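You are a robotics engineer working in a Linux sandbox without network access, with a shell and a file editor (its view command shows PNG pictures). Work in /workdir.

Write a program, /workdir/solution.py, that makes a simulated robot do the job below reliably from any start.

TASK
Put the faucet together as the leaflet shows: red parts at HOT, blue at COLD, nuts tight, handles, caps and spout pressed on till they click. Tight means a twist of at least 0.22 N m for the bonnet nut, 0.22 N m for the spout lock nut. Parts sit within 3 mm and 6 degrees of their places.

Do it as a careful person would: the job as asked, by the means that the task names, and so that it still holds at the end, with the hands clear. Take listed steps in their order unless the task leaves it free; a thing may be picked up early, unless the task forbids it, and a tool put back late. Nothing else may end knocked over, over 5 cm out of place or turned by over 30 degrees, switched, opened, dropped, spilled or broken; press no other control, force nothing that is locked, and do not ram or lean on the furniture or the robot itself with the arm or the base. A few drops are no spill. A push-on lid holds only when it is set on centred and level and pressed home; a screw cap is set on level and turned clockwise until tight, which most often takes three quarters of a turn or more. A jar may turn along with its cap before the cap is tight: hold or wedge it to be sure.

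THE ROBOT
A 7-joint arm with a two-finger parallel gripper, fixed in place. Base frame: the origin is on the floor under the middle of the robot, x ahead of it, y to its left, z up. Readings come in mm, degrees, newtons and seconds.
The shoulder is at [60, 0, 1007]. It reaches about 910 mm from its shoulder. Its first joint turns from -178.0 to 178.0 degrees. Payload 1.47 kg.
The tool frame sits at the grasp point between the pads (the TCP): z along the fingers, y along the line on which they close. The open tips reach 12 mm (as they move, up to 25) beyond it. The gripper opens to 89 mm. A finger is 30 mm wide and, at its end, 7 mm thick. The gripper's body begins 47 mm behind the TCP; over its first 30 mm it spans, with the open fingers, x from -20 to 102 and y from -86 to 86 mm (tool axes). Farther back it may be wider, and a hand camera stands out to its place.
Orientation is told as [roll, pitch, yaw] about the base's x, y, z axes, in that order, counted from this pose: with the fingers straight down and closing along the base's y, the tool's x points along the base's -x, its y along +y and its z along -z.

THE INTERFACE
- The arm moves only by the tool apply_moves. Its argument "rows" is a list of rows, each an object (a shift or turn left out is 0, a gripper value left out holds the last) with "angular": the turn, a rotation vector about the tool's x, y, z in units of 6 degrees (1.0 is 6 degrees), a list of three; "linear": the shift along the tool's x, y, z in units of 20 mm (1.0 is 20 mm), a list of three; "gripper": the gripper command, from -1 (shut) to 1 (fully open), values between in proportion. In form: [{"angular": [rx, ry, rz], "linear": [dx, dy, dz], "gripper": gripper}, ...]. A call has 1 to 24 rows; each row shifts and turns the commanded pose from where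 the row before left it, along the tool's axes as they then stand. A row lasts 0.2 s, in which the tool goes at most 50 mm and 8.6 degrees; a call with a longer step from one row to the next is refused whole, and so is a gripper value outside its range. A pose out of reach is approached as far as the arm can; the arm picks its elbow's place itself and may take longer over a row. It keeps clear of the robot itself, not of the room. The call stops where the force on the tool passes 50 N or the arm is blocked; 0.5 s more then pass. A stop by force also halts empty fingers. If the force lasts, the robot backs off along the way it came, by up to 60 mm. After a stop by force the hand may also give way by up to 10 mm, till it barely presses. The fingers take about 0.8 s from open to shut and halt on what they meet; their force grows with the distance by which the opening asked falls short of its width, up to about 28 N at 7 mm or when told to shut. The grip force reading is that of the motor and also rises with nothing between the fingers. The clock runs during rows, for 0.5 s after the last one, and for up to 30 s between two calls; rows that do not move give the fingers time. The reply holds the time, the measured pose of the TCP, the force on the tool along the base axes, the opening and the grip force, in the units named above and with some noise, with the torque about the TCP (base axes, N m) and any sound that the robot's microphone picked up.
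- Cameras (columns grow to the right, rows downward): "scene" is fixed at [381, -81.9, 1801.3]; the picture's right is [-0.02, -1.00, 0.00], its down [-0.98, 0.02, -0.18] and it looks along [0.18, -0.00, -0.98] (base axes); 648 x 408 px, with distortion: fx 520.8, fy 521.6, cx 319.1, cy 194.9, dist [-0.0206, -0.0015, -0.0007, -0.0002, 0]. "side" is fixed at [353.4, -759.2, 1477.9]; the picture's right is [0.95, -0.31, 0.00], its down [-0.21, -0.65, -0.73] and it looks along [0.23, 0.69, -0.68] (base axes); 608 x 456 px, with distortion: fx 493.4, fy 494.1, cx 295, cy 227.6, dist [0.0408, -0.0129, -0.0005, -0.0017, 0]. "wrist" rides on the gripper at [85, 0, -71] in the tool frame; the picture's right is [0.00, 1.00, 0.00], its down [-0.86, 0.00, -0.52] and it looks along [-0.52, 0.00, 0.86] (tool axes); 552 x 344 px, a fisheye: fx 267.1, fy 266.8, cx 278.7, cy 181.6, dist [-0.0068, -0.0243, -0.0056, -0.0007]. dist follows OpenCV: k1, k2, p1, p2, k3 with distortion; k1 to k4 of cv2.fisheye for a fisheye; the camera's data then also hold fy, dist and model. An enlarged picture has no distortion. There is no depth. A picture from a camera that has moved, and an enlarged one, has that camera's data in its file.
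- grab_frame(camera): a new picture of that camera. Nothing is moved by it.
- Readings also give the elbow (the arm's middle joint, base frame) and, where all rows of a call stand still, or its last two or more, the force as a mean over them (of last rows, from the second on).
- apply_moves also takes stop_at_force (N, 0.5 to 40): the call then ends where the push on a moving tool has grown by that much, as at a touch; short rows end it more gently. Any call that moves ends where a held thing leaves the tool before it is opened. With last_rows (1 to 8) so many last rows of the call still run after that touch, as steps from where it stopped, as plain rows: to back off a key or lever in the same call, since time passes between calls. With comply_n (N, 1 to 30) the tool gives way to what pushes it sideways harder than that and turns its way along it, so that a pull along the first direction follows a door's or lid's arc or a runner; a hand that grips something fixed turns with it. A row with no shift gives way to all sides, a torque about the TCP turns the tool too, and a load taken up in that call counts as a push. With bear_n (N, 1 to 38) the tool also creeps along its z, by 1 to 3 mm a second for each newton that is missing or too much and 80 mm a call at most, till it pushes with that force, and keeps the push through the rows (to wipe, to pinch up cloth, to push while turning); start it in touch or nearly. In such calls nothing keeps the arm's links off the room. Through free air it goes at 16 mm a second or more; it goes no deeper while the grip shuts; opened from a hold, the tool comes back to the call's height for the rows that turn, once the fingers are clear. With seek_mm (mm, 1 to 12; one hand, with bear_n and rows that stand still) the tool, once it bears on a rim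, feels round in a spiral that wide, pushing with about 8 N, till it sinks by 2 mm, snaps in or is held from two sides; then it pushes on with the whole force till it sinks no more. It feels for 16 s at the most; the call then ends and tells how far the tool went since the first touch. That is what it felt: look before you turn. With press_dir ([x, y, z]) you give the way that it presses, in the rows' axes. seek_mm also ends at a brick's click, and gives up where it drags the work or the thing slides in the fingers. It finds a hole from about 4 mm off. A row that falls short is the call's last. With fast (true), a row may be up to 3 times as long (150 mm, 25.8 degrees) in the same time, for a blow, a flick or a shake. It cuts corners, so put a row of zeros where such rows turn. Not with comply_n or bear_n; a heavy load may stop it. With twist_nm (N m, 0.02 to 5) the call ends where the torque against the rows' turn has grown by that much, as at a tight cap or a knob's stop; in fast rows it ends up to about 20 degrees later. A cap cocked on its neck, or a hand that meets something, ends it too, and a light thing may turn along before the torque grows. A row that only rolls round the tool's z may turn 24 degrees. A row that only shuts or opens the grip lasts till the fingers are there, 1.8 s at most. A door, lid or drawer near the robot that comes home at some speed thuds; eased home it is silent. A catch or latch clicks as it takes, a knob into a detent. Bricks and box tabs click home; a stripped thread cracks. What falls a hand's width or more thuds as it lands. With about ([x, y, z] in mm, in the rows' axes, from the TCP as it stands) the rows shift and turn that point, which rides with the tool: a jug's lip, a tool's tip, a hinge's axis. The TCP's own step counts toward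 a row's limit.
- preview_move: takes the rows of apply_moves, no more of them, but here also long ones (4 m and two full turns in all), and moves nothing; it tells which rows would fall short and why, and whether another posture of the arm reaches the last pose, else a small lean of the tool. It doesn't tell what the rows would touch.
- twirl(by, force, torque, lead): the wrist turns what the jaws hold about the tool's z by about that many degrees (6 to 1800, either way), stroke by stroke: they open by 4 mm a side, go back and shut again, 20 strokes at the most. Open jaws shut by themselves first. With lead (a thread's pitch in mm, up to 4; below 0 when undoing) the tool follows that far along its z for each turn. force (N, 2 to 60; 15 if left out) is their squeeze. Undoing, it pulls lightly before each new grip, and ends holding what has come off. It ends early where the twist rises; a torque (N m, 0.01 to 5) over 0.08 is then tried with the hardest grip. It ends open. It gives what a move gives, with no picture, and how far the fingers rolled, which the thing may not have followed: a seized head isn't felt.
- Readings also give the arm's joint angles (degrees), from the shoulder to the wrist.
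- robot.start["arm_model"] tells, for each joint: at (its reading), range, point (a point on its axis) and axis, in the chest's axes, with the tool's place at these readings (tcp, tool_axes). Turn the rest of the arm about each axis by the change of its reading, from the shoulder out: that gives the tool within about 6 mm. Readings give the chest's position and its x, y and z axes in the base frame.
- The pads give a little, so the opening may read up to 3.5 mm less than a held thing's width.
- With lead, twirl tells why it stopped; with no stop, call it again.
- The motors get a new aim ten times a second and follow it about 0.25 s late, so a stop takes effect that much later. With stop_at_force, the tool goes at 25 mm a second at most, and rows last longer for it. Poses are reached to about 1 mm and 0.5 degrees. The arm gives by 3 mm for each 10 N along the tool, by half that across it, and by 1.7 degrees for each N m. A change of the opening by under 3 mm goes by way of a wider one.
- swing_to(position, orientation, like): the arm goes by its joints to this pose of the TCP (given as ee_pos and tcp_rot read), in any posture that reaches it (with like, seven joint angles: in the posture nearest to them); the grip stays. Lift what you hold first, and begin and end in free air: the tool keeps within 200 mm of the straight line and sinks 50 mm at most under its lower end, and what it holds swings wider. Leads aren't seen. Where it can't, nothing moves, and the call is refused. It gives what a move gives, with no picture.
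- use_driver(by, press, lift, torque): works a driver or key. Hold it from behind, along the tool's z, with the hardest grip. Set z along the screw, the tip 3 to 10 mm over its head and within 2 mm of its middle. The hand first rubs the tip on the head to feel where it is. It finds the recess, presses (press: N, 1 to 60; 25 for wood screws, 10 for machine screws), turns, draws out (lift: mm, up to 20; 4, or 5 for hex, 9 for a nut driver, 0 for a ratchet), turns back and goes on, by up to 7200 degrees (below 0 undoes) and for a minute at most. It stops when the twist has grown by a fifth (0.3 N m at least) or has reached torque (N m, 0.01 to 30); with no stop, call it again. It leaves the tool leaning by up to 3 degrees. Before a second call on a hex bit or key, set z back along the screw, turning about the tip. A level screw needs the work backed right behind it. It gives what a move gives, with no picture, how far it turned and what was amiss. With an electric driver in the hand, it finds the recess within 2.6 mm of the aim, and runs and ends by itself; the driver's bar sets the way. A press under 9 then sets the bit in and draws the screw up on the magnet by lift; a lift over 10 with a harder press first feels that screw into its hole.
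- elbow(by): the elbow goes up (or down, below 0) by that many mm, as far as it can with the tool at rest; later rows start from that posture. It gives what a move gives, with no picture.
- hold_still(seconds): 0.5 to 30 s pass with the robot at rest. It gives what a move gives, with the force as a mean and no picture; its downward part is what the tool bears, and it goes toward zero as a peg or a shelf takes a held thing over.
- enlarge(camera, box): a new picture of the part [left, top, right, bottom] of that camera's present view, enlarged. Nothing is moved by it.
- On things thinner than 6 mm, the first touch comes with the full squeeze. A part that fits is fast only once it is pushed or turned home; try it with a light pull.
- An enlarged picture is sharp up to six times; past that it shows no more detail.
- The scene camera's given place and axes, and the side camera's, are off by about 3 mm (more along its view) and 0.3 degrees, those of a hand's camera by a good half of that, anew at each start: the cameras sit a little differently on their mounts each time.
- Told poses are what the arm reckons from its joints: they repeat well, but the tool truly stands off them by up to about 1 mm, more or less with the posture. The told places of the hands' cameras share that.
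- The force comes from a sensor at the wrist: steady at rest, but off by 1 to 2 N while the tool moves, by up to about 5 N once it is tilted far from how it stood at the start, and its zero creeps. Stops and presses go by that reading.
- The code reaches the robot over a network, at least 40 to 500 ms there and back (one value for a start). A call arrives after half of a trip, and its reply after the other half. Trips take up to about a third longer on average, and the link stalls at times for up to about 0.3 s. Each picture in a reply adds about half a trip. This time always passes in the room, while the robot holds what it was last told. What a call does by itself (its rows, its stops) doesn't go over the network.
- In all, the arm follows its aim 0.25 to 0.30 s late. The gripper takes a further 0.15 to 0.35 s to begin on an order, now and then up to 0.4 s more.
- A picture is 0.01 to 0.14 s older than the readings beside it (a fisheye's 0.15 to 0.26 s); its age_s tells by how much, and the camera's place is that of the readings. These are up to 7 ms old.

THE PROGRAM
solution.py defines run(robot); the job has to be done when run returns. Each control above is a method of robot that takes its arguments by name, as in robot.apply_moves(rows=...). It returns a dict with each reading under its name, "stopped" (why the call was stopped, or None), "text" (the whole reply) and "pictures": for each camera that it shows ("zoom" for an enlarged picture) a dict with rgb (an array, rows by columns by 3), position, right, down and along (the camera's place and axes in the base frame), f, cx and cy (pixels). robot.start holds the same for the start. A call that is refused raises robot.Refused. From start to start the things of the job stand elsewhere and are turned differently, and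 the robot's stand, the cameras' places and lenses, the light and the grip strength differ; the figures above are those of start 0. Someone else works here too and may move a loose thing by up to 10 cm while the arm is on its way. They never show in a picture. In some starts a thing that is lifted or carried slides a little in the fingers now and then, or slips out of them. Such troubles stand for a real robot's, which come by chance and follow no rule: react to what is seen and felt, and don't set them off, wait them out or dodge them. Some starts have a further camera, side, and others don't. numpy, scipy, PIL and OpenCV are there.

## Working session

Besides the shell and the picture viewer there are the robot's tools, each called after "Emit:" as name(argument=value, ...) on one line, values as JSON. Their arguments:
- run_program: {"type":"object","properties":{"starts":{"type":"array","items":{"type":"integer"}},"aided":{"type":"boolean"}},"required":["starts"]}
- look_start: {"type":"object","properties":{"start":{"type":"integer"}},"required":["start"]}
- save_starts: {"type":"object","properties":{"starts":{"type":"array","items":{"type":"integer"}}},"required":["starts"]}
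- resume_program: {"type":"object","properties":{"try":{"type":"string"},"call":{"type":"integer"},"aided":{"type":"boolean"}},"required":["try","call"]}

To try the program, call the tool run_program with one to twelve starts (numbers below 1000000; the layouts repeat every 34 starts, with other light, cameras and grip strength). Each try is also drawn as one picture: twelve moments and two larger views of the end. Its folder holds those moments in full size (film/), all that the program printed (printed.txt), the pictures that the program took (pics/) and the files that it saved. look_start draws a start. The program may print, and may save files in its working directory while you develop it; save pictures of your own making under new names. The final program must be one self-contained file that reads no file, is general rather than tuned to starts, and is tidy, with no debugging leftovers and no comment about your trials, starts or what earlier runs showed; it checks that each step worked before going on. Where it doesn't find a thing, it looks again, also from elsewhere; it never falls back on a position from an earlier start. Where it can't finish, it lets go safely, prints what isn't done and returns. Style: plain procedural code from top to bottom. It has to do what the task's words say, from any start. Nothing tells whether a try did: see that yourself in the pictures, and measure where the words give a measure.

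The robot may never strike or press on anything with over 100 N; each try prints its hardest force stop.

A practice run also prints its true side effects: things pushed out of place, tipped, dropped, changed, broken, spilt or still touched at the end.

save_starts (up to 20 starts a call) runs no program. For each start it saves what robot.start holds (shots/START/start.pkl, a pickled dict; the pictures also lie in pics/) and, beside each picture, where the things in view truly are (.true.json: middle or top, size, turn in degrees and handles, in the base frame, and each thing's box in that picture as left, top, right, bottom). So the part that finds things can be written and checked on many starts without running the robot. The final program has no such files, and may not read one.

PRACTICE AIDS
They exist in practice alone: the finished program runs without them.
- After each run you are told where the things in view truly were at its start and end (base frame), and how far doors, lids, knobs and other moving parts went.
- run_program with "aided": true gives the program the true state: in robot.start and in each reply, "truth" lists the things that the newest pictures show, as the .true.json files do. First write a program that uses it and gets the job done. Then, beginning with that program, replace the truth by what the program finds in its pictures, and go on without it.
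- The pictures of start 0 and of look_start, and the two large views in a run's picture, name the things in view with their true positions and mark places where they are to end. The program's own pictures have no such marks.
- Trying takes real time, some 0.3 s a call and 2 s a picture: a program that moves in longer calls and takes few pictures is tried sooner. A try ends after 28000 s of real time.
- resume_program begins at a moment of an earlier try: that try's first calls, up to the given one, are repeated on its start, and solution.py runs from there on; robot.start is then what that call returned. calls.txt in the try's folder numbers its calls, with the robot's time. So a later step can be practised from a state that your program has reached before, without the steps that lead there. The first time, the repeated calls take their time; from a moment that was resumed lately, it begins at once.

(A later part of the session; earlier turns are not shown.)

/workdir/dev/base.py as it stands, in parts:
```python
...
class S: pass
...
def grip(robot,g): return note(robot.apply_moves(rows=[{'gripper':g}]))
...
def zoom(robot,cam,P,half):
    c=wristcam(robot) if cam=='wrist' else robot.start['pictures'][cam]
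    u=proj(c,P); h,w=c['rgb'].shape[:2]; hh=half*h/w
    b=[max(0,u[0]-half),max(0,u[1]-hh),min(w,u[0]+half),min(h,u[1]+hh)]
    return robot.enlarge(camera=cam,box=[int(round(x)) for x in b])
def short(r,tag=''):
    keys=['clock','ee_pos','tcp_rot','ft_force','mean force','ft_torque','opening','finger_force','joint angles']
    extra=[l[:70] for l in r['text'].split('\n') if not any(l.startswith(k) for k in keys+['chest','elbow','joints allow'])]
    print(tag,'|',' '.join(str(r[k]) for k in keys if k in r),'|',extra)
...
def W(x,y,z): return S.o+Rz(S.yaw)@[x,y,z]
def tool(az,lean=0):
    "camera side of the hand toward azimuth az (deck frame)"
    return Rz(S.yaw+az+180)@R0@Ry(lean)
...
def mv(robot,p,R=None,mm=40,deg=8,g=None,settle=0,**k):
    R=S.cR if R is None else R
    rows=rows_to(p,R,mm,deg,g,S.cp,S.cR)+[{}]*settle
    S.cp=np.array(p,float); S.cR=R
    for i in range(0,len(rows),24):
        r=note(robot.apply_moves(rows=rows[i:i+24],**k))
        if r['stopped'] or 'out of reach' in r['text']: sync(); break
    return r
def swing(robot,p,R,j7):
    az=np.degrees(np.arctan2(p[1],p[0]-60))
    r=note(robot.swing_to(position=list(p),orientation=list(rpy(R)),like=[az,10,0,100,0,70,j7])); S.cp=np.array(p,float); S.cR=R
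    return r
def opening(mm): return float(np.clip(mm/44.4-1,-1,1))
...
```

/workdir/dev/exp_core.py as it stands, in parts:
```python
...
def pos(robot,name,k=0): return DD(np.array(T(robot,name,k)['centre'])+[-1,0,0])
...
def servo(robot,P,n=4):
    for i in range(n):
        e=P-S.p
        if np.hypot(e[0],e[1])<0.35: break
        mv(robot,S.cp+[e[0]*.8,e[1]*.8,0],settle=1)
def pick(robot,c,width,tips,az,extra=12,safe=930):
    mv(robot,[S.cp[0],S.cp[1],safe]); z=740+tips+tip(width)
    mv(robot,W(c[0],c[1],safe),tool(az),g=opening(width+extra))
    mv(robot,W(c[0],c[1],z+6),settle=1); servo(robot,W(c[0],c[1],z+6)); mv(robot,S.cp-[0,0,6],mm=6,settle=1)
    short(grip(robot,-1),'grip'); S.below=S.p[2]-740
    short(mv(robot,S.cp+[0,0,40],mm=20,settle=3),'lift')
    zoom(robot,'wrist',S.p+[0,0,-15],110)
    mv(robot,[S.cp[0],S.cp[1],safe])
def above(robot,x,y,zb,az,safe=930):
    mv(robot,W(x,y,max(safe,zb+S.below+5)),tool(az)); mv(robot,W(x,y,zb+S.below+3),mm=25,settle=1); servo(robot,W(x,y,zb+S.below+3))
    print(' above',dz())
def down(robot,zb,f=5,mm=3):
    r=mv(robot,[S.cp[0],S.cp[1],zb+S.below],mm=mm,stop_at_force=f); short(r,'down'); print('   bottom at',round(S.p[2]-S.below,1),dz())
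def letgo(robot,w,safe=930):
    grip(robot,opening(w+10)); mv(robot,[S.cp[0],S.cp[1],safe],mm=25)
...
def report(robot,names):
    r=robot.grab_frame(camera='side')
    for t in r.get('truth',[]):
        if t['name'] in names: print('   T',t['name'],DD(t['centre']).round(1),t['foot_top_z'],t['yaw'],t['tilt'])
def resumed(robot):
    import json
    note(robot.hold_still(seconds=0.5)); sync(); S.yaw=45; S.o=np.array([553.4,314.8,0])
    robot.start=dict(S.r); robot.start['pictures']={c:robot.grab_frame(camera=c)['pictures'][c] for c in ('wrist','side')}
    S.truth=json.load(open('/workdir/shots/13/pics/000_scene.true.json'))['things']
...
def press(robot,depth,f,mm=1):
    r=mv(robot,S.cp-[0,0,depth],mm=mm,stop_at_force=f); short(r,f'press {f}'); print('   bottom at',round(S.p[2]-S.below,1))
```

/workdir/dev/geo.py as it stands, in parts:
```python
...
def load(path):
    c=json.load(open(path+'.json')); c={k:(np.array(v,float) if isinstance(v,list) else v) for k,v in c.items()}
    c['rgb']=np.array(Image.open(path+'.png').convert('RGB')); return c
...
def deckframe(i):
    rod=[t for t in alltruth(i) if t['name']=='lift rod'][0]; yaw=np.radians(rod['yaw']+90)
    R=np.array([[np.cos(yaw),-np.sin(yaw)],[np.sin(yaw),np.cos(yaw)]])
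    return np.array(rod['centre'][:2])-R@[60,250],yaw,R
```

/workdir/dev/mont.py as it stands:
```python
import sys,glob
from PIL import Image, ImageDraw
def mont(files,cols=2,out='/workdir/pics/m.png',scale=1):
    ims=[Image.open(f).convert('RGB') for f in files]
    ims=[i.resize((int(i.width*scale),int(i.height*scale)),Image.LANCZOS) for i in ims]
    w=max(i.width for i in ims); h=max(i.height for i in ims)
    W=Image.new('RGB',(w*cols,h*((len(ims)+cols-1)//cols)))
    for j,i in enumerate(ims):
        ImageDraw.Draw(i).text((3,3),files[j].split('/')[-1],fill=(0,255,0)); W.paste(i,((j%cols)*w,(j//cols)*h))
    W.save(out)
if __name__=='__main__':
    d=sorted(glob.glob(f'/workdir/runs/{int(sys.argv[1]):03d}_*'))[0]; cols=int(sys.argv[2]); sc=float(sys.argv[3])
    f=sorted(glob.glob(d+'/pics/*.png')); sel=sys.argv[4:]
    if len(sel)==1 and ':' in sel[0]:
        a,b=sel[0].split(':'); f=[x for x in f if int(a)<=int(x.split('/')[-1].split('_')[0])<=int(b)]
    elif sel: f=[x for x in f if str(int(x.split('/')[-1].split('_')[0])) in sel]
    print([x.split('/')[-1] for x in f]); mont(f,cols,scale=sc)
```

Emit:
resume_program(try="011_start13", call=335, aided=true)

```text
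start 13: the program ran to its end; ended at 736 s after 23 calls; force stops 1, the hardest at 81 N; side effects: none; picture: runs/012_start13/film.png
truly, at the start (base frame, mm): base ring middle [294.0, 242.0, 744.0], turned -59.0 degrees; base ring middle [441.0, 181.0, 744.0], turned 21.0 degrees; base ring middle [576.0, -16.0, 744.0], turned 178.0 degrees; red cartridge middle [396.0, 280.0, 771.0], turned 57.0 degrees; tall trim bell middle [405.0, 433.0, 757.0], turned -54.0 degrees; blue cartridge middle [326.0, 372.0, 771.0], turned 111.0 degrees; tall trim bell middle [517.0, 46.0, 757.0], turned 54.0 degrees; low spout collar middle [509.0, 227.0, 751.0], turned -42.0 degrees; lift rod middle [421.0, 534.0, 805.0], turned -45.0 degrees; bonnet nut middle [372.0, 217.0, 751.0], turned 30.0 degrees; cross handle middle [264.0, 410.0, 753.0], turned -58.0 degrees; red index cap middle [426.0, 338.0, 747.0], turned -148.0 degrees; bonnet nut middle [475.0, 110.0, 751.0], turned -44.0 degrees; cross handle middle [573.0, 107.0, 753.0], turned -53.0 degrees; blue index cap middle [523.0, 141.0, 747.0], turned -111.0 degrees; spout lock nut middle [454.0, 267.0, 746.0], turned -45.0 degrees
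truly, at the end (base frame, mm): base ring middle [484.0, 387.0, 802.0], turned 30.0 degrees; base ring middle [555.0, 315.0, 802.0], turned 22.0 degrees; base ring middle [627.0, 243.0, 802.0], turned 179.0 degrees; tall trim bell middle [483.0, 396.0, 843.0], turned -57.0 degrees; tall trim bell middle [627.0, 244.0, 823.0], turned 58.0 degrees; low spout collar middle [554.0, 315.0, 817.0], turned -41.0 degrees; lift rod middle [421.0, 534.0, 805.0], turned -45.0 degrees; bonnet nut middle [483.0, 387.0, 823.0], turned 14.0 degrees; cross handle middle [350.0, 285.0, 753.0], turned 32.0 degrees; red index cap middle [417.0, 342.0, 748.0], turned -143.0 degrees; cross handle middle [627.0, 243.0, 859.0], turned -45.0 degrees; blue index cap middle [523.0, 141.0, 747.0], turned -111.0 degrees; faucet spout middle [740.0, 146.0, 817.0], turned -45.0 degrees; faucet leaflet middle [677.0, 438.0, 873.0], turned -44.0 degrees; light leaflet middle [825.0, 584.0, 873.0], turned 135.0 degrees
[('base ring', [2.0, 100.0, 802.0]), ('base ring', [1.0, -1.0, 802.0]), ('base ring', [1.0, -103.0, 802.0]), ('tall trim bell', [8.0, 107.0, 843.0]), ('blue cartridge', [1.0, -102.0, 829.0]), ('tall trim bell', [2.0, -102.0, 823.0]), ('low spout collar', [1.0, -0.0, 817.0]), ('lift rod', [61.0, 249.0, 805.0]), ('bonnet nut', [1.0, 101.0, 823.0]), ('cross handle', [-165.0, 123.0, 753.0]), ('red index cap', [-77.0, 116.0, 748.0]), ('cross handle', [1.0, -103.0, 859.0]), ('blue index cap', [-144.0, -101.0, 747.0]), ('faucet spout', [13.0, -251.0, 817.0]), ('faucet leaflet', [175.0, -0.0, 873.0])]
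grip | 725.9 [413.0, 453.6, 771.3] [-0.1, -0.1, -45.0] [-1.0, -0.8, -0.4] [-1.01, -0.73, -0.46] [0.12, -0.16, -0.01] 0.0 17.9 [46.7, 34.9, 6.1, 102.5, -5.3, 42.9, -79.4] | ['stops so far: 1, the hardest at 81 N']
lift | 727.5 [413.3, 452.7, 812.0] [-0.1, -0.1, -45.0] [-1.0, -0.9, -0.6] [-1.02, -0.94, -0.31] [0.14, -0.15, 0.0] 0.0 18.1 [47.9, 30.5, 4.8, 102.0, -3.4, 47.7, -80.7] | ['stops so far: 1, the hardest at 81 N']
 above [ -0.6 101.5 896.4]
```

```bash
cd /workdir; cat > solution.py <<'E'
exec(open('/workdir/dev/exp_core.py').read())
def run(robot):
    resumed(robot)
    swing(robot,W(-100,100,950),tool(90),-90)
    for nm,y in (('blue index cap',-101.6),):
        S.truth=robot.grab_frame(camera='side')['truth']+robot.grab_frame(camera='scene')['truth']
        pick(robot,pos(robot,nm),17.6,7,90); above(robot,0,y,873,90)
        if S.r['opening']<10: return
        down(robot,860,3)
        for f in (5,10,15): press(robot,6,f)
        report(robot,[nm]); letgo(robot,18); zoom(robot,'side',W(0,y,860),40)
    mv(robot,W(60,250,960),tool(180-60)); 
    mv(robot,W(60,250,890),settle=3); zoom(robot,'wrist',W(60,250,840),90)
    zoom(robot,'side',W(60,250,810),60)
    pick(robot,[60,250],15,108,120,safe=980)
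    zoom(robot,'side',S.p-[0,0,60],70); zoom(robot,'wrist',S.p-[0,0,60],110)
    report(robot,['lift rod'])
E
```

```text
(no output)
```

Emit:
resume_program(try="011_start13", call=335, aided=true)

```text
start 13: the program ran to its end; ended at 764 s after 51 calls; force stops 0; side effects: faucet rod is still touched; picture: runs/013_start13/film.png
truly, at the start (base frame, mm): base ring middle [294.0, 242.0, 744.0], turned -59.0 degrees; base ring middle [441.0, 181.0, 744.0], turned 21.0 degrees; base ring middle [576.0, -16.0, 744.0], turned 178.0 degrees; red cartridge middle [396.0, 280.0, 771.0], turned 57.0 degrees; tall trim bell middle [405.0, 433.0, 757.0], turned -54.0 degrees; blue cartridge middle [326.0, 372.0, 771.0], turned 111.0 degrees; tall trim bell middle [517.0, 46.0, 757.0], turned 54.0 degrees; low spout collar middle [509.0, 227.0, 751.0], turned -42.0 degrees; lift rod middle [421.0, 534.0, 805.0], turned -45.0 degrees; bonnet nut middle [372.0, 217.0, 751.0], turned 30.0 degrees; cross handle middle [264.0, 410.0, 753.0], turned -58.0 degrees; red index cap middle [426.0, 338.0, 747.0], turned -148.0 degrees; bonnet nut middle [475.0, 110.0, 751.0], turned -44.0 degrees; cross handle middle [573.0, 107.0, 753.0], turned -53.0 degrees; blue index cap middle [523.0, 141.0, 747.0], turned -111.0 degrees; spout lock nut middle [454.0, 267.0, 746.0], turned -45.0 degrees
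truly, at the end (base frame, mm): base ring middle [484.0, 387.0, 802.0], turned 30.0 degrees; base ring middle [555.0, 315.0, 802.0], turned 22.0 degrees; base ring middle [627.0, 243.0, 802.0], turned 179.0 degrees; tall trim bell middle [483.0, 396.0, 843.0], turned -57.0 degrees; tall trim bell middle [627.0, 244.0, 823.0], turned 58.0 degrees; low spout collar middle [554.0, 315.0, 817.0], turned -41.0 degrees; lift rod middle [420.0, 533.0, 912.0], turned -45.0 degrees; bonnet nut middle [483.0, 387.0, 823.0], turned 14.0 degrees; cross handle middle [350.0, 285.0, 753.0], turned 32.0 degrees; red index cap middle [417.0, 342.0, 748.0], turned -143.0 degrees; cross handle middle [627.0, 243.0, 859.0], turned -45.0 degrees; blue index cap middle [627.0, 243.0, 874.0], turned -112.0 degrees; faucet spout middle [740.0, 146.0, 817.0], turned -45.0 degrees; faucet leaflet middle [677.0, 438.0, 873.0], turned -44.0 degrees; light leaflet middle [825.0, 584.0, 873.0], turned 135.0 degrees
grip | 724.5 [522.4, 140.6, 772.8] [0.0, 0.0, -45.1] [-0.9, -0.7, -0.4] [-1.0, -0.73, -0.4] [0.12, -0.15, 0.0] 17.5 21.7 [25.3, 21.1, -8.2, 125.5, 5.2, 33.7, -121.6] | ['stops so far: 1, the hardest at 81 N']
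lift | 726.1 [521.8, 140.8, 812.6] [0.0, -0.1, -45.1] [-1.1, -0.6, -0.5] [-1.02, -0.83, -0.41] [0.09, -0.17, -0.01] 17.5 22.1 [25.4, 15.8, -8.6, 124.9, 3.6, 39.5, -120.5] | ['stops so far: 1, the hardest at 81 N']
 above [   0.4 -101.   909. ]
down | 735.4 [625.3, 243.6, 905.0] [-0.1, 0.0, -45.1] [-1.3, -0.8, -0.1] [0.11, -0.16, -0.01] 17.5 21.7 [28.8, 31.6, -7.2, 84.1, 4.1, 64.6, -114.0] | ['stops so far: 1, the hardest at 81 N', 'stopped in row 4: the force on the tool changed by as much as was aske']
   bottom at 872.2 [   0.5 -101.2  905. ]
press 5 | 737.1 [625.0, 243.3, 905.0] [-0.1, 0.0, -45.1] [-1.2, -0.8, 0.0] [0.11, -0.14, -0.01] 17.5 21.9 [28.8, 31.5, -7.2, 84.2, 4.1, 64.5, -114.0] | ['stops so far: 1, the hardest at 81 N', 'stopped in row 5: the force on the tool changed by as much as was aske']
   bottom at 872.2
press 10 | 738.9 [625.5, 243.4, 904.9] [0.1, 0.0, -45.1] [-4.4, -2.0, 8.0] [0.08, -0.02, 0.01] 17.5 22.0 [28.7, 31.6, -7.1, 84.2, 4.1, 64.4, -114.0] | ['stops so far: 1, the hardest at 81 N']
   bottom at 872.1
press 15 | 740.7 [626.8, 243.1, 900.2] [0.2, -0.1, -45.1] [-2.1, -2.1, 9.5] [0.11, -0.04, 0.02] 17.5 22.0 [28.6, 31.9, -7.0, 84.6, 4.1, 63.6, -114.0] | ['heard: snap', 'stops so far: 1, the hardest at 81 N']
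   bottom at 867.4
   T blue index cap [   1.3 -102.8  874. ] [867.0, 881.0] -112.0 1
grip | 761.2 [418.4, 533.6, 873.5] [0.1, 0.0, -15.1] [-0.8, -0.6, -0.3] [-0.74, -0.79, -0.31] [0.14, -0.14, 0.0] 14.8 22.2 [52.4, 39.1, 5.2, 77.2, -3.6, 63.8, -106.8] | ['stops so far: 1, the hardest at 81 N']
lift | 762.8 [418.8, 533.5, 913.0] [0.0, 0.0, -15.1] [-0.8, -0.9, -0.8] [-0.86, -0.88, -0.62] [0.14, -0.14, 0.0] 14.8 22.2 [52.2, 37.3, 5.7, 73.5, -3.7, 69.3, -106.8] | ['stops so far: 1, the hardest at 81 N']
   T lift rod [ 60.  248.6 912. ] [851.0, 973.0] -45.0 0
```

```bash
cd /workdir; ls runs/013_start13/pics | grep png | tail -14; python3 dev/mont.py 13 3 0.9 $(ls runs/013_start13/pics | grep zoom.png | tail -7 | cut -d_ -f1 | sed 's/^0*//'); tail -3 runs/013_start13/calls.txt
```

```text
386_zoom.png
388_wrist.png
389_side.png
391_side.png
392_scene.png
403_zoom.png
415_side.png
418_zoom.png
421_zoom.png
422_zoom.png
434_zoom.png
436_zoom.png
437_zoom.png
438_side.png
['403_zoom.png', '418_zoom.png', '421_zoom.png', '422_zoom.png', '434_zoom.png', '436_zoom.png', '437_zoom.png']
384 764.1 s enlarge
385 764.2 s enlarge
386 764.3 s grab_frame
```

View /workdir/pics/m.png

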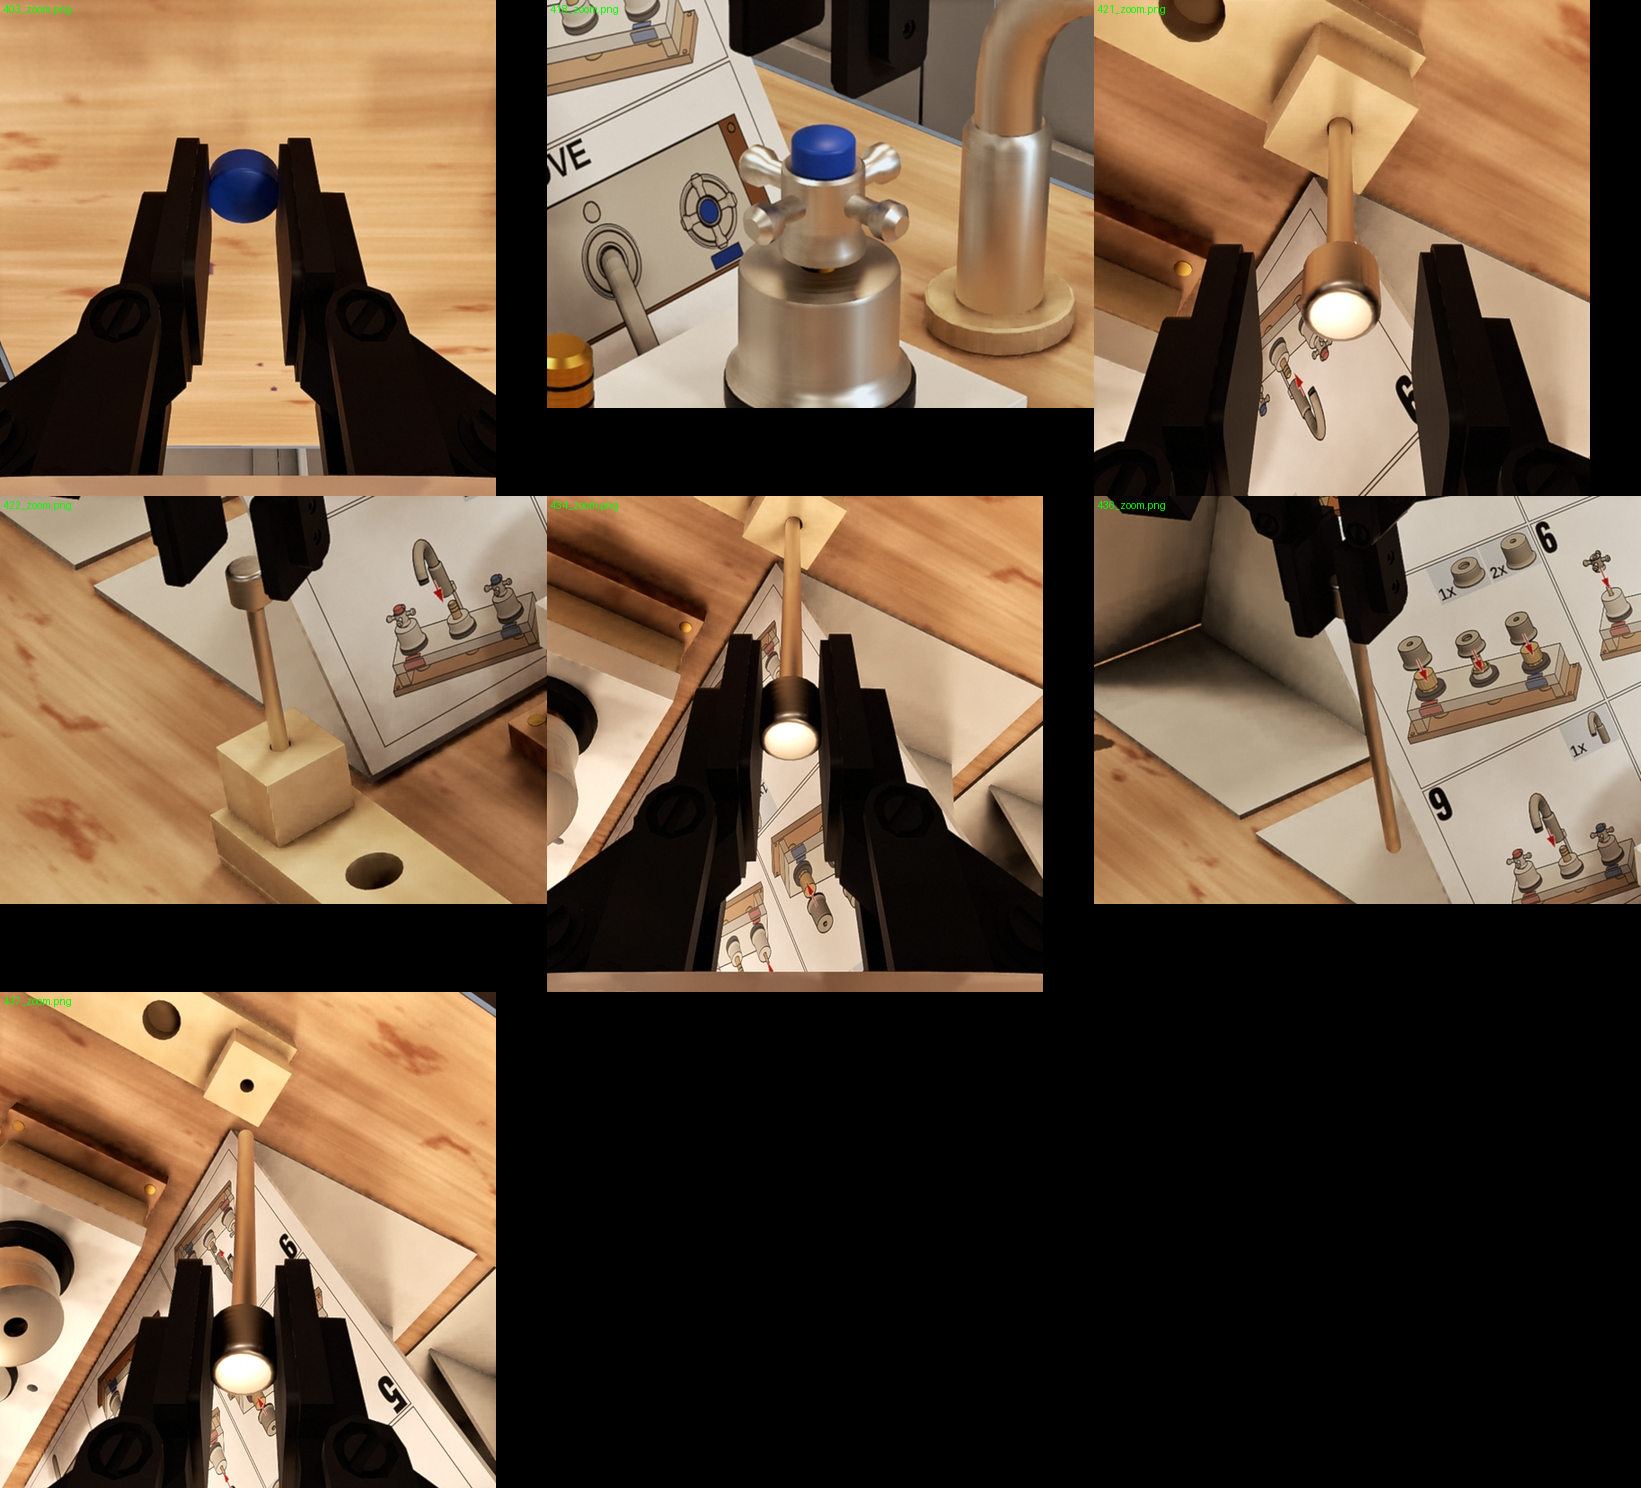

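```bash
cd /workdir; cat > solution.py <<'E'
exec(open('/workdir/dev/exp_core.py').read())
def run(robot):
    resumed(robot); S.below=129.5
    mv(robot,[S.cp[0],S.cp[1],1030])
    above(robot,38,0,800,120,safe=1030); mv(robot,S.cp,settle=3)
    zoom(robot,'wrist',W(38,0,800),40); zoom(robot,'side',W(38,0,810),25); report(robot,['lift rod'])
    down(robot,735,3); report(robot,['lift rod'])
    letgo(robot,15,safe=1000); report(robot,['lift rod']); zoom(robot,'side',W(0,0,830),60)
    R=tool(0,30); print(R.round(2))
    mv(robot,W(30,-250,1000),R,g=opening(40)); short(S.r); 
    mv(robot,W(30,-250,930),R,settle=3); zoom(robot,'wrist',W(30,-250,830),120); zoom(robot,'side',W(30,-250,830),90)
    mv(robot,W(30,-250,868),R,mm=10,stop_at_force=5); short(S.r); short(grip(robot,-1))
    short(mv(robot,S.cp+[0,0,70],mm=10,settle=3)); zoom(robot,'wrist',S.p-[0,0,60],120); zoom(robot,'side',S.p-[0,0,50],90);report(robot,['faucet spout'])
E
```

```text
(no output)
```

Emit:
resume_program(try="013_start13", call=386, aided=true)

```text
start 13: the program ran to its end; ended at 795 s after 28 calls; force stops 0; side effects: faucet spout is still touched; picture: runs/014_start13/film.png
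truly, at the start (base frame, mm): base ring middle [294.0, 242.0, 744.0], turned -59.0 degrees; base ring middle [441.0, 181.0, 744.0], turned 21.0 degrees; base ring middle [576.0, -16.0, 744.0], turned 178.0 degrees; red cartridge middle [396.0, 280.0, 771.0], turned 57.0 degrees; tall trim bell middle [405.0, 433.0, 757.0], turned -54.0 degrees; blue cartridge middle [326.0, 372.0, 771.0], turned 111.0 degrees; tall trim bell middle [517.0, 46.0, 757.0], turned 54.0 degrees; low spout collar middle [509.0, 227.0, 751.0], turned -42.0 degrees; lift rod middle [421.0, 534.0, 805.0], turned -45.0 degrees; bonnet nut middle [372.0, 217.0, 751.0], turned 30.0 degrees; cross handle middle [264.0, 410.0, 753.0], turned -58.0 degrees; red index cap middle [426.0, 338.0, 747.0], turned -148.0 degrees; bonnet nut middle [475.0, 110.0, 751.0], turned -44.0 degrees; cross handle middle [573.0, 107.0, 753.0], turned -53.0 degrees; blue index cap middle [523.0, 141.0, 747.0], turned -111.0 degrees; spout lock nut middle [454.0, 267.0, 746.0], turned -45.0 degrees
truly, at the end (base frame, mm): base ring middle [484.0, 387.0, 802.0], turned 30.0 degrees; base ring middle [555.0, 315.0, 802.0], turned 22.0 degrees; base ring middle [627.0, 243.0, 802.0], turned 179.0 degrees; tall trim bell middle [483.0, 396.0, 843.0], turned -57.0 degrees; blue cartridge middle [626.0, 243.0, 829.0], turned 110.0 degrees; tall trim bell middle [627.0, 244.0, 823.0], turned 58.0 degrees; low spout collar middle [554.0, 315.0, 817.0], turned -41.0 degrees; lift rod middle [582.0, 341.0, 813.0], turned -45.0 degrees; bonnet nut middle [483.0, 387.0, 823.0], turned 14.0 degrees; cross handle middle [350.0, 285.0, 753.0], turned 32.0 degrees; red index cap middle [417.0, 342.0, 748.0], turned -143.0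 degrees; cross handle middle [627.0, 243.0, 859.0], turned -45.0 degrees; blue index cap middle [627.0, 243.0, 874.0], turned -112.0 degrees; faucet spout middle [741.0, 147.0, 884.0], turned -44.0 degrees; faucet leaflet middle [677.0, 438.0, 873.0], turned -44.0 degrees
 above [ 38.   -0.2 933.1]
   T lift rod [ 38.7  -1.7 865. ] [804.0, 926.0] -45.0 0
down | 778.7 [580.3, 341.2, 881.3] [0.1, 0.0, -15.1] [-0.6, -0.9, 0.3] [0.18, -0.14, 0.0] 14.8 22.0 [31.3, 34.0, 2.6, 84.1, -1.6, 61.9, -130.7] | ['stops so far: 1, the hardest at 81 N', 'stopped in row 19: the force on the tool changed by as much as was ask']
   bottom at 751.8 [ 37.7  -0.4 881.3]
   T lift rod [ 38.7  -1.7 813. ] [752.0, 874.0] -45.0 0
   T lift rod [ 38.7  -1.7 813. ] [752.0, 874.0] -45.0 0
[[ 0.61  0.71  0.35]
 [ 0.61 -0.71  0.35]
 [ 0.5   0.   -0.87]]
 | 785.6 [752.1, 160.0, 1000.0] [0.0, 30.1, -134.5] [-1.0, -1.1, -0.4] [0.13, -0.17, 0.03] 39.5 0.0 [17.7, 30.7, -12.3, 79.5, 31.9, 49.6, -53.5] | ['stops so far: 1, the hardest at 81 N']
 | 790.6 [752.1, 159.5, 868.2] [-0.1, 30.0, -134.6] [-0.8, -0.7, -0.3] [0.07, -0.13, 0.02] 39.5 0.0 [15.0, 38.5, -6.5, 87.8, 38.5, 34.3, -63.2] | ['stops so far: 1, the hardest at 81 N']
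 | 792.0 [752.3, 159.2, 868.4] [0.1, 30.1, -134.7] [-0.2, -1.5, -0.2] [-0.69, -0.96, -0.25] [0.06, -0.2, 0.0] 20.8 21.8 [15.0, 38.5, -6.5, 87.9, 38.6, 34.1, -63.2] | ['stops so far: 1, the hardest at 81 N']
 | 794.6 [752.1, 160.0, 938.0] [-0.1, 30.0, -134.6] [-1.0, -0.6, -3.0] [-0.94, -0.77, -2.94] [0.07, -0.16, 0.01] 20.8 21.7 [17.7, 33.6, -11.1, 84.7, 35.6, 42.3, -58.3] | ['stops so far: 1, the hardest at 81 N']
   T faucet spout [  14.  -251.3  884. ] [816.0, 952.0] -44.0 1
```

```bash
cd /workdir; python3 dev/mont.py 14 3 0.9 $(ls runs/014_start13/pics | grep zoom.png | tail -7 | cut -d_ -f1 | sed 's/^0*//'); tail -1 runs/014_start13/calls.txt
cat > solution.py <<'E'
exec(open('/workdir/dev/exp_core.py').read())
def run(robot):
    resumed(robot); S.below=868.4-748-(-2)
    mv(robot,[S.cp[0],S.cp[1],1000])
    above(robot,-25.5,0,862,0,safe=1000) if 0 else None
    R=S.cR
    mv(robot,W(-25.5,0,1000)); mv(robot,W(-25.5,0,862+S.below),settle=1); servo(robot,W(-25.5,0,862+S.below)); mv(robot,S.cp,settle=3)
    zoom(robot,'wrist',W(0,0,860),40); zoom(robot,'side',W(0,0,860),25); report(robot,['faucet spout'])
    down(robot,820,4); report(robot,['faucet spout'])
    for f in (5,10,15,20): press(robot,8,f); report(robot,['faucet spout'])
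    zoom(robot,'side',W(0,0,860),50)
E
```

```text
['449_zoom.png', '450_zoom.png', '457_zoom.png', '460_zoom.png', '461_zoom.png', '466_zoom.png', '467_zoom.png']
414 794.9 s grab_frame
```

View /workdir/pics/m.png

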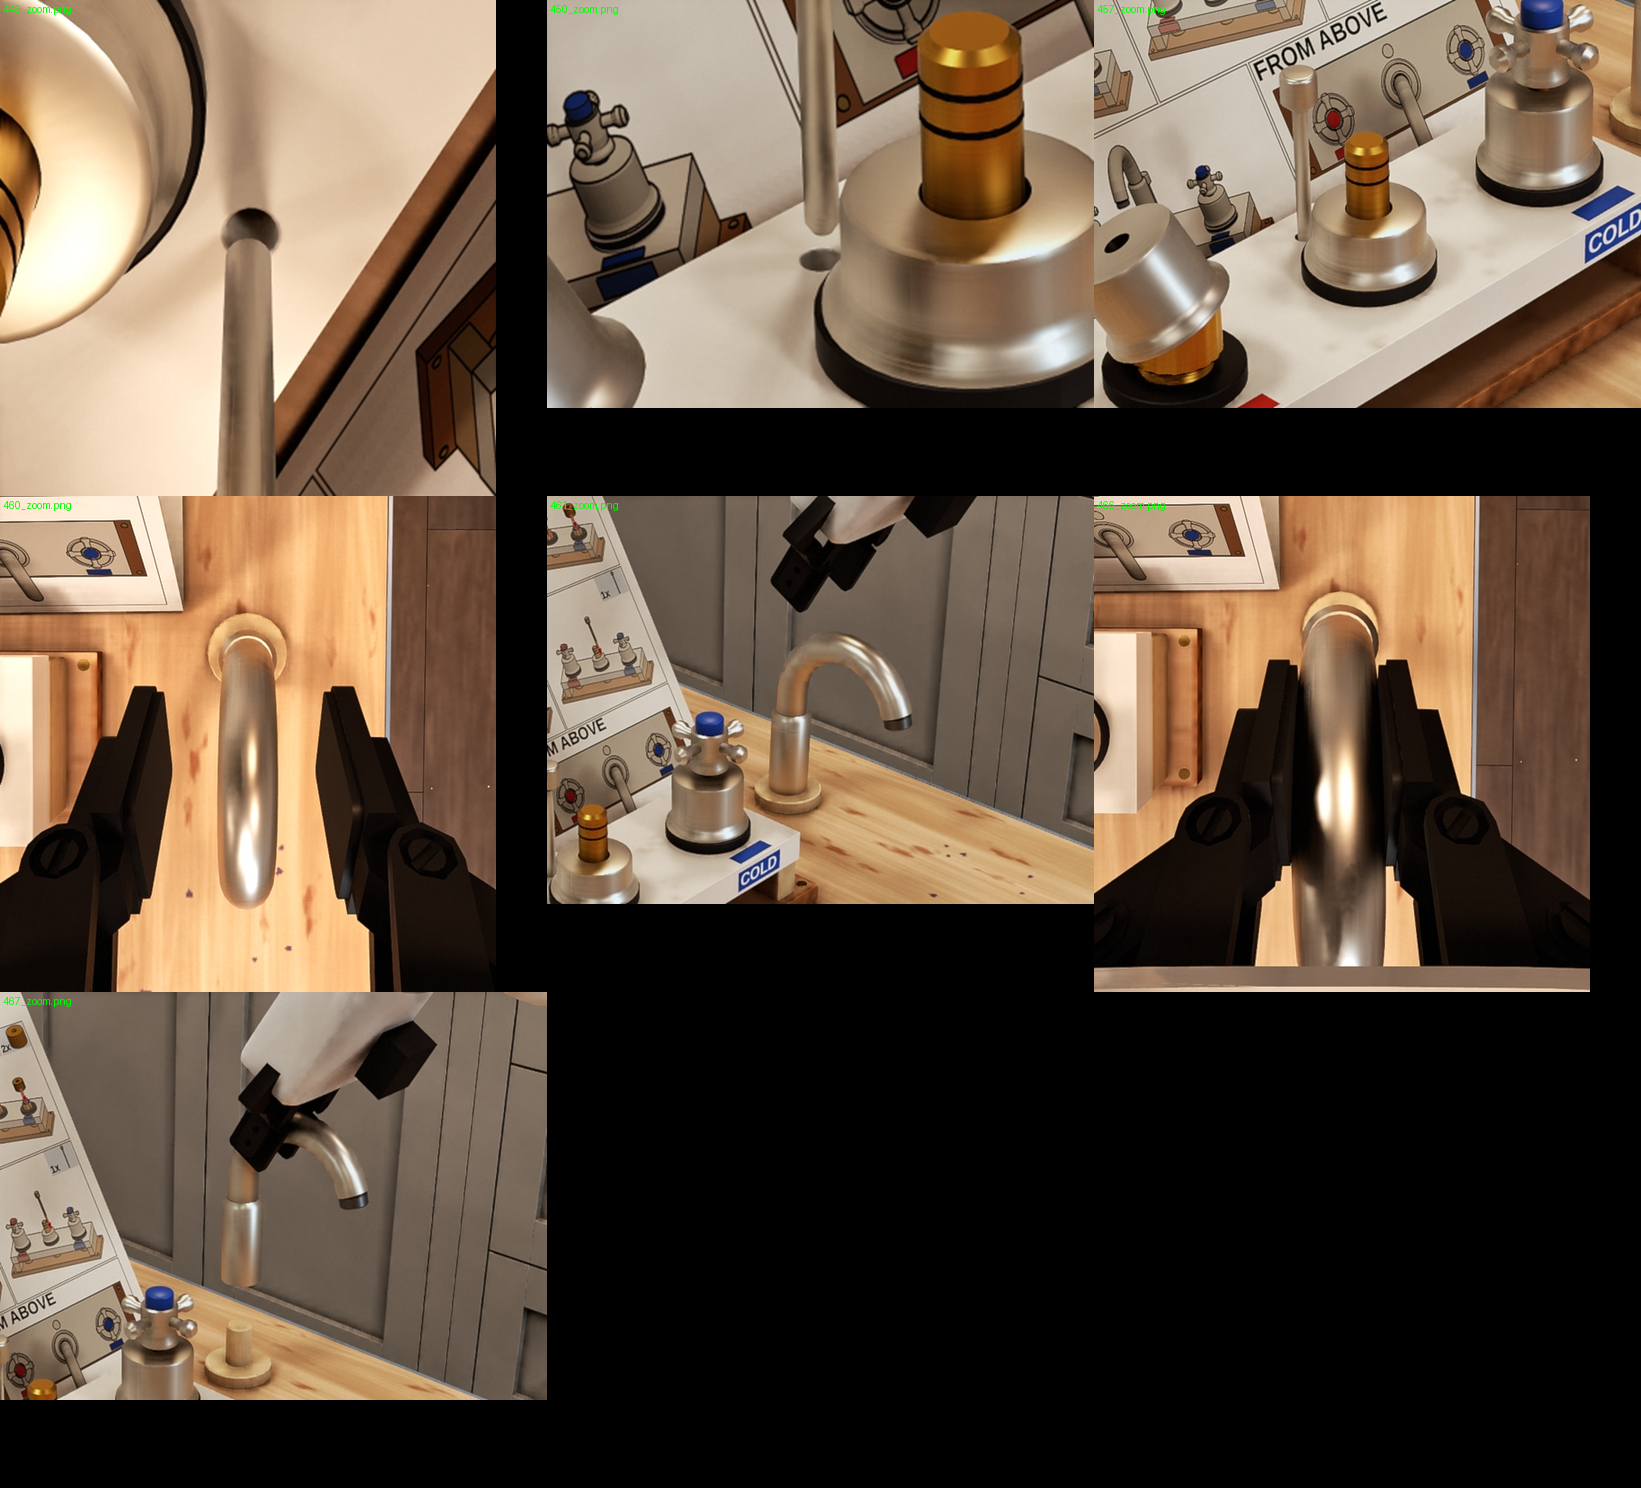

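Emit:
resume_program(try="014_start13", call=414, aided=true)

```text
start 13: the program ran to its end; ended at 818 s after 25 calls; force stops 0; side effects: faucet spout is still touched; picture: runs/015_start13/film.png
truly, at the start (base frame, mm): base ring middle [294.0, 242.0, 744.0], turned -59.0 degrees; base ring middle [441.0, 181.0, 744.0], turned 21.0 degrees; base ring middle [576.0, -16.0, 744.0], turned 178.0 degrees; red cartridge middle [396.0, 280.0, 771.0], turned 57.0 degrees; tall trim bell middle [405.0, 433.0, 757.0], turned -54.0 degrees; blue cartridge middle [326.0, 372.0, 771.0], turned 111.0 degrees; tall trim bell middle [517.0, 46.0, 757.0], turned 54.0 degrees; low spout collar middle [509.0, 227.0, 751.0], turned -42.0 degrees; lift rod middle [421.0, 534.0, 805.0], turned -45.0 degrees; bonnet nut middle [372.0, 217.0, 751.0], turned 30.0 degrees; cross handle middle [264.0, 410.0, 753.0], turned -58.0 degrees; red index cap middle [426.0, 338.0, 747.0], turned -148.0 degrees; bonnet nut middle [475.0, 110.0, 751.0], turned -44.0 degrees; cross handle middle [573.0, 107.0, 753.0], turned -53.0 degrees; blue index cap middle [523.0, 141.0, 747.0], turned -111.0 degrees; spout lock nut middle [454.0, 267.0, 746.0], turned -45.0 degrees
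truly, at the end (base frame, mm): base ring middle [484.0, 387.0, 802.0], turned 30.0 degrees; base ring middle [555.0, 315.0, 802.0], turned 22.0 degrees; base ring middle [627.0, 243.0, 802.0], turned 179.0 degrees; tall trim bell middle [483.0, 396.0, 843.0], turned -57.0 degrees; tall trim bell middle [627.0, 244.0, 823.0], turned 58.0 degrees; low spout collar middle [554.0, 315.0, 817.0], turned -41.0 degrees; lift rod middle [582.0, 341.0, 813.0], turned -45.0 degrees; bonnet nut middle [483.0, 387.0, 823.0], turned 14.0 degrees; cross handle middle [350.0, 285.0, 753.0], turned 32.0 degrees; red index cap middle [417.0, 342.0, 748.0], turned -143.0 degrees; cross handle middle [627.0, 243.0, 859.0], turned -45.0 degrees; blue index cap middle [627.0, 243.0, 874.0], turned -112.0 degrees; faucet spout middle [526.0, 284.0, 896.0], turned -44.0 degrees; faucet leaflet middle [677.0, 438.0, 873.0], turned -44.0 degrees; light leaflet middle [825.0, 584.0, 873.0], turned 135.0 degrees
   T faucet spout [-42.6  -1.  930. ] [862.0, 998.0] -44.0 1
down | 809.3 [536.7, 296.7, 949.6] [-0.5, 29.9, -134.8] [2.5, -1.0, -2.3] [0.17, 0.06, 0.16] 20.8 21.8 [36.5, 3.1, -5.4, 127.6, 21.2, 21.6, -31.9] | ['heard: snap', 'stops so far: 1, the hardest at 81 N', 'stopped in row 14: the force on the tool changed by as much as was ask']
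   bottom at 827.2 [-24.6  -1.  949.6]
   T faucet spout [-41.2  -2.4 896. ] [828.0, 964.0] -44.0 0
press 5 | 811.2 [537.0, 296.7, 949.6] [-0.3, 30.1, -134.6] [3.8, -0.4, -2.5] [0.27, -0.11, 0.22] 20.8 22.0 [36.5, 3.1, -5.2, 127.8, 21.5, 21.1, -32.4] | ['stops so far: 1, the hardest at 81 N', 'stopped in row 6: the force on the tool changed by as much as was aske']
   bottom at 827.2
   T faucet spout [-41.2  -2.4 896. ] [828.0, 963.0] -44.0 0
press 10 | 813.5 [537.0, 296.6, 949.5] [-0.2, 30.3, -134.5] [3.8, -0.1, -2.5] [0.23, -0.17, 0.16] 20.8 21.6 [36.4, 3.1, -5.1, 127.9, 21.6, 20.9, -32.6] | ['stops so far: 1, the hardest at 81 N', 'stopped in row 8: the force on the tool changed by as much as was aske']
   bottom at 827.1
   T faucet spout [-41.2  -2.4 896. ] [828.0, 963.0] -44.0 0
press 15 | 815.9 [536.9, 296.6, 949.4] [-0.1, 30.6, -134.4] [-1.8, -3.2, 9.3] [0.13, -0.05, 0.2] 20.8 22.2 [36.3, 3.1, -5.0, 128.1, 22.1, 20.4, -33.1] | ['stops so far: 1, the hardest at 81 N']
   bottom at 827.0
   T faucet spout [-41.2  -2.4 896. ] [828.0, 963.0] -44.0 0
press 20 | 818.2 [537.5, 296.9, 947.7] [0.0, 31.3, -134.4] [-4.9, -4.7, 16.6] [0.24, -0.17, 0.22] 20.8 21.6 [36.1, 3.3, -4.6, 128.6, 23.5, 19.0, -34.3] | ['stops so far: 1, the hardest at 81 N']
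   bottom at 825.3
   T faucet spout [-41.2  -2.4 896. ] [828.0, 963.0] -44.0 0
```

```bash
cd /workdir; python3 - <<'E'
import json,pickle,numpy as np,sys
sys.path.insert(0,'dev')
from geo import *
for n in (449,460,466,450,461):
    c=json.load(open(f'runs/014_start13/pics/{n}_zoom.json')); print(n,{k:v for k,v in c.items() if k not in('position','right','down','along')})
s=pickle.load(open('shots/3/start.pkl','rb')); print(s.keys()); print({k:(v if k!='rgb' else v.shape) for k,v in s['pictures']['wrist'].items()}); print(s['text'][:900])
for i in range(20):
    o,yaw,R=deckframe(i); s=pickle.load(open(f'shots/{i}/start.pkl','rb'))
    sh=R.T@(np.array([60,0])-o); out=[]
    for L in range(20,70,5):
        z=np.array([np.sin(np.radians(L)),0,-np.cos(np.radians(L))]); w=np.array([15-sh[0],-250-sh[1],900-1007])-247*z; a=w@z; b=np.sqrt(w@w-a*a)
        if np.hypot(a,b-76)<634: out.append(L)
    print(i,sh.round(0),'cold',np.hypot(sh[0],sh[1]+101.6).round(0),'spout lean',out[:1],'tcp',np.r_[R.T@(np.array(s['ee_pos'][:2])-o),s['ee_pos'][2]].round(0),s['tcp_rot'],s['joint angles'],s['chest position'])
E
```

```text
449 {'f': 1793.6, 'cx': 273.5, 'cy': 534.7, 'age_s': 0.174}
460 {'f': 522.1, 'cx': 272.2, 'cy': 163.8, 'age_s': 0.191}
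466 {'f': 512.6, 'cx': 272.2, 'cy': 138.0, 'age_s': 0.203}
450 {'f': 6800.6, 'cx': 782.0, 'cy': 90.8, 'age_s': 0.131}
461 {'f': 1918.0, 'cx': 138.7, 'cy': 365.4, 'age_s': 0.115}
dict_keys(['stopped', 'text', 'clock', 'ee_pos', 'tcp_rot', 'ft_force', 'ft_torque', 'opening', 'finger_force', 'joint angles', 'elbow', 'chest position', 'chest axes', 'pictures', 'arm_model'])
{'position': array([ 137.9,  392.8, 1192.8]), 'right': array([-1.3e-03,  1.0e+00, -9.0e-04]), 'down': array([0.8559, 0.0015, 0.5171]), 'along': array([ 5.171e-01, -1.000e-04, -8.559e-01]), 'f': 267.1, 'cx': 278.7, 'cy': 181.6, 'fy': 266.8, 'dist': array([-0.0068, -0.0243, -0.0056, -0.0007]), 'model': 'fisheye', 'age_s': 0.203, 'rgb': (344, 552, 3)}
clock: 0.0
ee_pos: [222.8, 391.4, 1123.6]
tcp_rot: [0.0, 0.0, 0.0]
ft_force: [0.0, 0.0, 0.0]
ft_torque: [0.0, 0.0, 0.0]
opening: 88.7
finger_force: 0.2
joint angles: [66.6, -9.6, 0.7, 101.5, 0.1, 88.0, -112.7]
elbow: [61.0, 3.0, 1305.0]
chest position: [0.0, -0.1, 1006.9]
chest axes: [[1.0, 0.0002, 0.0], [-0.0002, 1.0, 0.0], [0.0, 0.0, 1.0]]
0 [-655.  120.] cold 691.0 spout lean [20] tcp [-329.   59. 1061.] [0.1, 0.0, 0.0] [63.2, -52.6, -46.7, 125.5, -35.4, 95.3, -153.3] [0.0, 0.1, 1007.1]
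1 [-673.  178.] cold 728.0 spout lean [35] tcp [-376.   23. 1130.] [0.0, 0.0, -0.1] [82.2, -40.6, -40.3, 113.5, -25.2, 98.8, -134.6] [0.0, 0.1, 1007.0]
2 [-573.   27.] cold 587.0 spout lean [20] tcp [-212.  340. 1056.] [0.0, 0.0, -0.1] [85.2, -0.4, 0.6, 102.7, 0.0, 77.7, -94.0] [-0.0, -0.1, 1007.0]
3 [-573.  177.] cold 637.0 spout lean [20] tcp [-181.  339. 1124.] [0.0, 0.0, 0.0] [66.6, -9.6, 0.7, 101.5, 0.1, 88.0, -112.7] [0.0, -0.1, 1006.9]
4 [-572.   77.] cold 600.0 spout lean [20] tcp [-242.  202. 1130.] [0.0, 0.0, 0.0] [65.3, -22.8, 0.3, 112.4, 0.1, 90.4, -114.5] [-0.2, -0.1, 1007.2]
5 [-673.  127.] cold 710.0 spout lean [25] tcp [-480. -144. 1115.] [0.0, 0.0, 0.0] [65.5, -48.9, -43.8, 116.0, -32.1, 101.6, -154.0] [0.1, 0.1, 1006.9]
6 [-572.  227.] cold 660.0 spout lean [20] tcp [-393.  -18. 1090.] [-0.1, 0.1, -0.1] [69.5, -59.5, -41.8, 123.4, -36.5, 104.9, -145.5] [-0.1, -0.2, 1007.0]
7 [-573.  177.] cold 637.0 spout lean [20] tcp [-148.  304. 1127.] [0.0, 0.0, 0.1] [60.2, -5.6, 1.3, 96.7, 0.1, 88.9, -118.5] [-0.1, 0.2, 1007.0]
8 [-622.  177.] cold 682.0 spout lean [25] tcp [-496. -146. 1090.] [-0.4, 0.1, 0.2] [-94.3, -44.9, 45.9, 119.0, 30.3, 94.7, 124.6] [0.1, -0.1, 1006.9]
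9 [-673.  178.] cold 728.0 spout lean [35] tcp [-181.  227. 1126.] [0.0, 0.0, 0.1] [50.0, 4.6, 0.8, 85.3, -0.1, 90.1, -129.3] [0.1, 0.1, 1006.9]
10 [-573.  177.] cold 637.0 spout lean [20] tcp [-260.  282. 1140.] [0.0, -0.1, 0.0] [62.9, -26.6, 0.6, 113.8, 0.2, 92.8, -116.6] [-0.0, -0.0, 1006.9]
11 [-523.  127.] cold 570.0 spout lean [20] tcp [-301. -212. 1138.] [0.2, 0.0, -0.1] [-45.3, -14.6, 27.9, 102.0, 7.0, 91.0, 162.0] [0.1, 0.1, 1006.9]
12 [-673.  127.] cold 710.0 spout lean [25] tcp [-353.  408. 1100.] [0.0, 0.0, 0.0] [85.5, -9.9, 0.7, 105.7, 0.1, 84.2, -93.8] [-0.1, -0.1, 1007.0]
13 [-573.  128.] cold 617.0 spout lean [20] tcp [-226.  -79. 1041.] [0.0, 0.0, 0.0] [55.6, -18.4, -35.9, 119.6, -11.0, 75.8, -156.1] [0.0, 0.0, 1007.1]
14 [-573.  128.] cold 617.0 spout lean [20] tcp [-149.   58. 1040.] [-0.1, -0.1, 0.1] [37.7, -9.7, -1.9, 115.3, -0.4, 74.4, -144.1] [0.1, -0.1, 1007.0]
15 [-572.  227.] cold 660.0 spout lean [20] tcp [-211.   49. 1146.] [0.0, -0.1, 0.0] [91.1, -26.7, -53.2, 99.9, -21.3, 96.4, -141.5] [-0.0, 0.0, 1007.1]
16 [-673.   77.] cold 696.0 spout lean [20] tcp [-430. -149. 1139.] [0.1, -0.1, -0.1] [84.2, -51.7, -43.7, 110.8, -34.7, 107.9, -138.4] [0.2, -0.1, 1006.9]
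17 [-622.  177.] cold 682.0 spout lean [25] tcp [-168.  230. 1127.] [0.0, 0.0, 0.1] [51.0, -2.8, 0.6, 93.8, 0.0, 89.1, -128.4] [-0.1, 0.1, 1007.0]
18 [-622.  177.] cold 682.0 spout lean [25] tcp [-465. -215. 1070.] [0.0, 0.0, 0.1] [-45.0, -11.7, 19.5, 111.8, 3.9, 79.3, 153.3] [0.1, -0.0, 1007.0]
19 [-673.  178.] cold 728.0 spout lean [35] tcp [-498. -220. 1046.] [0.1, 0.0, 0.0] [-53.1, -10.0, 29.1, 113.3, 5.1, 75.6, 154.3] [-0.0, -0.1, 1006.9]
```

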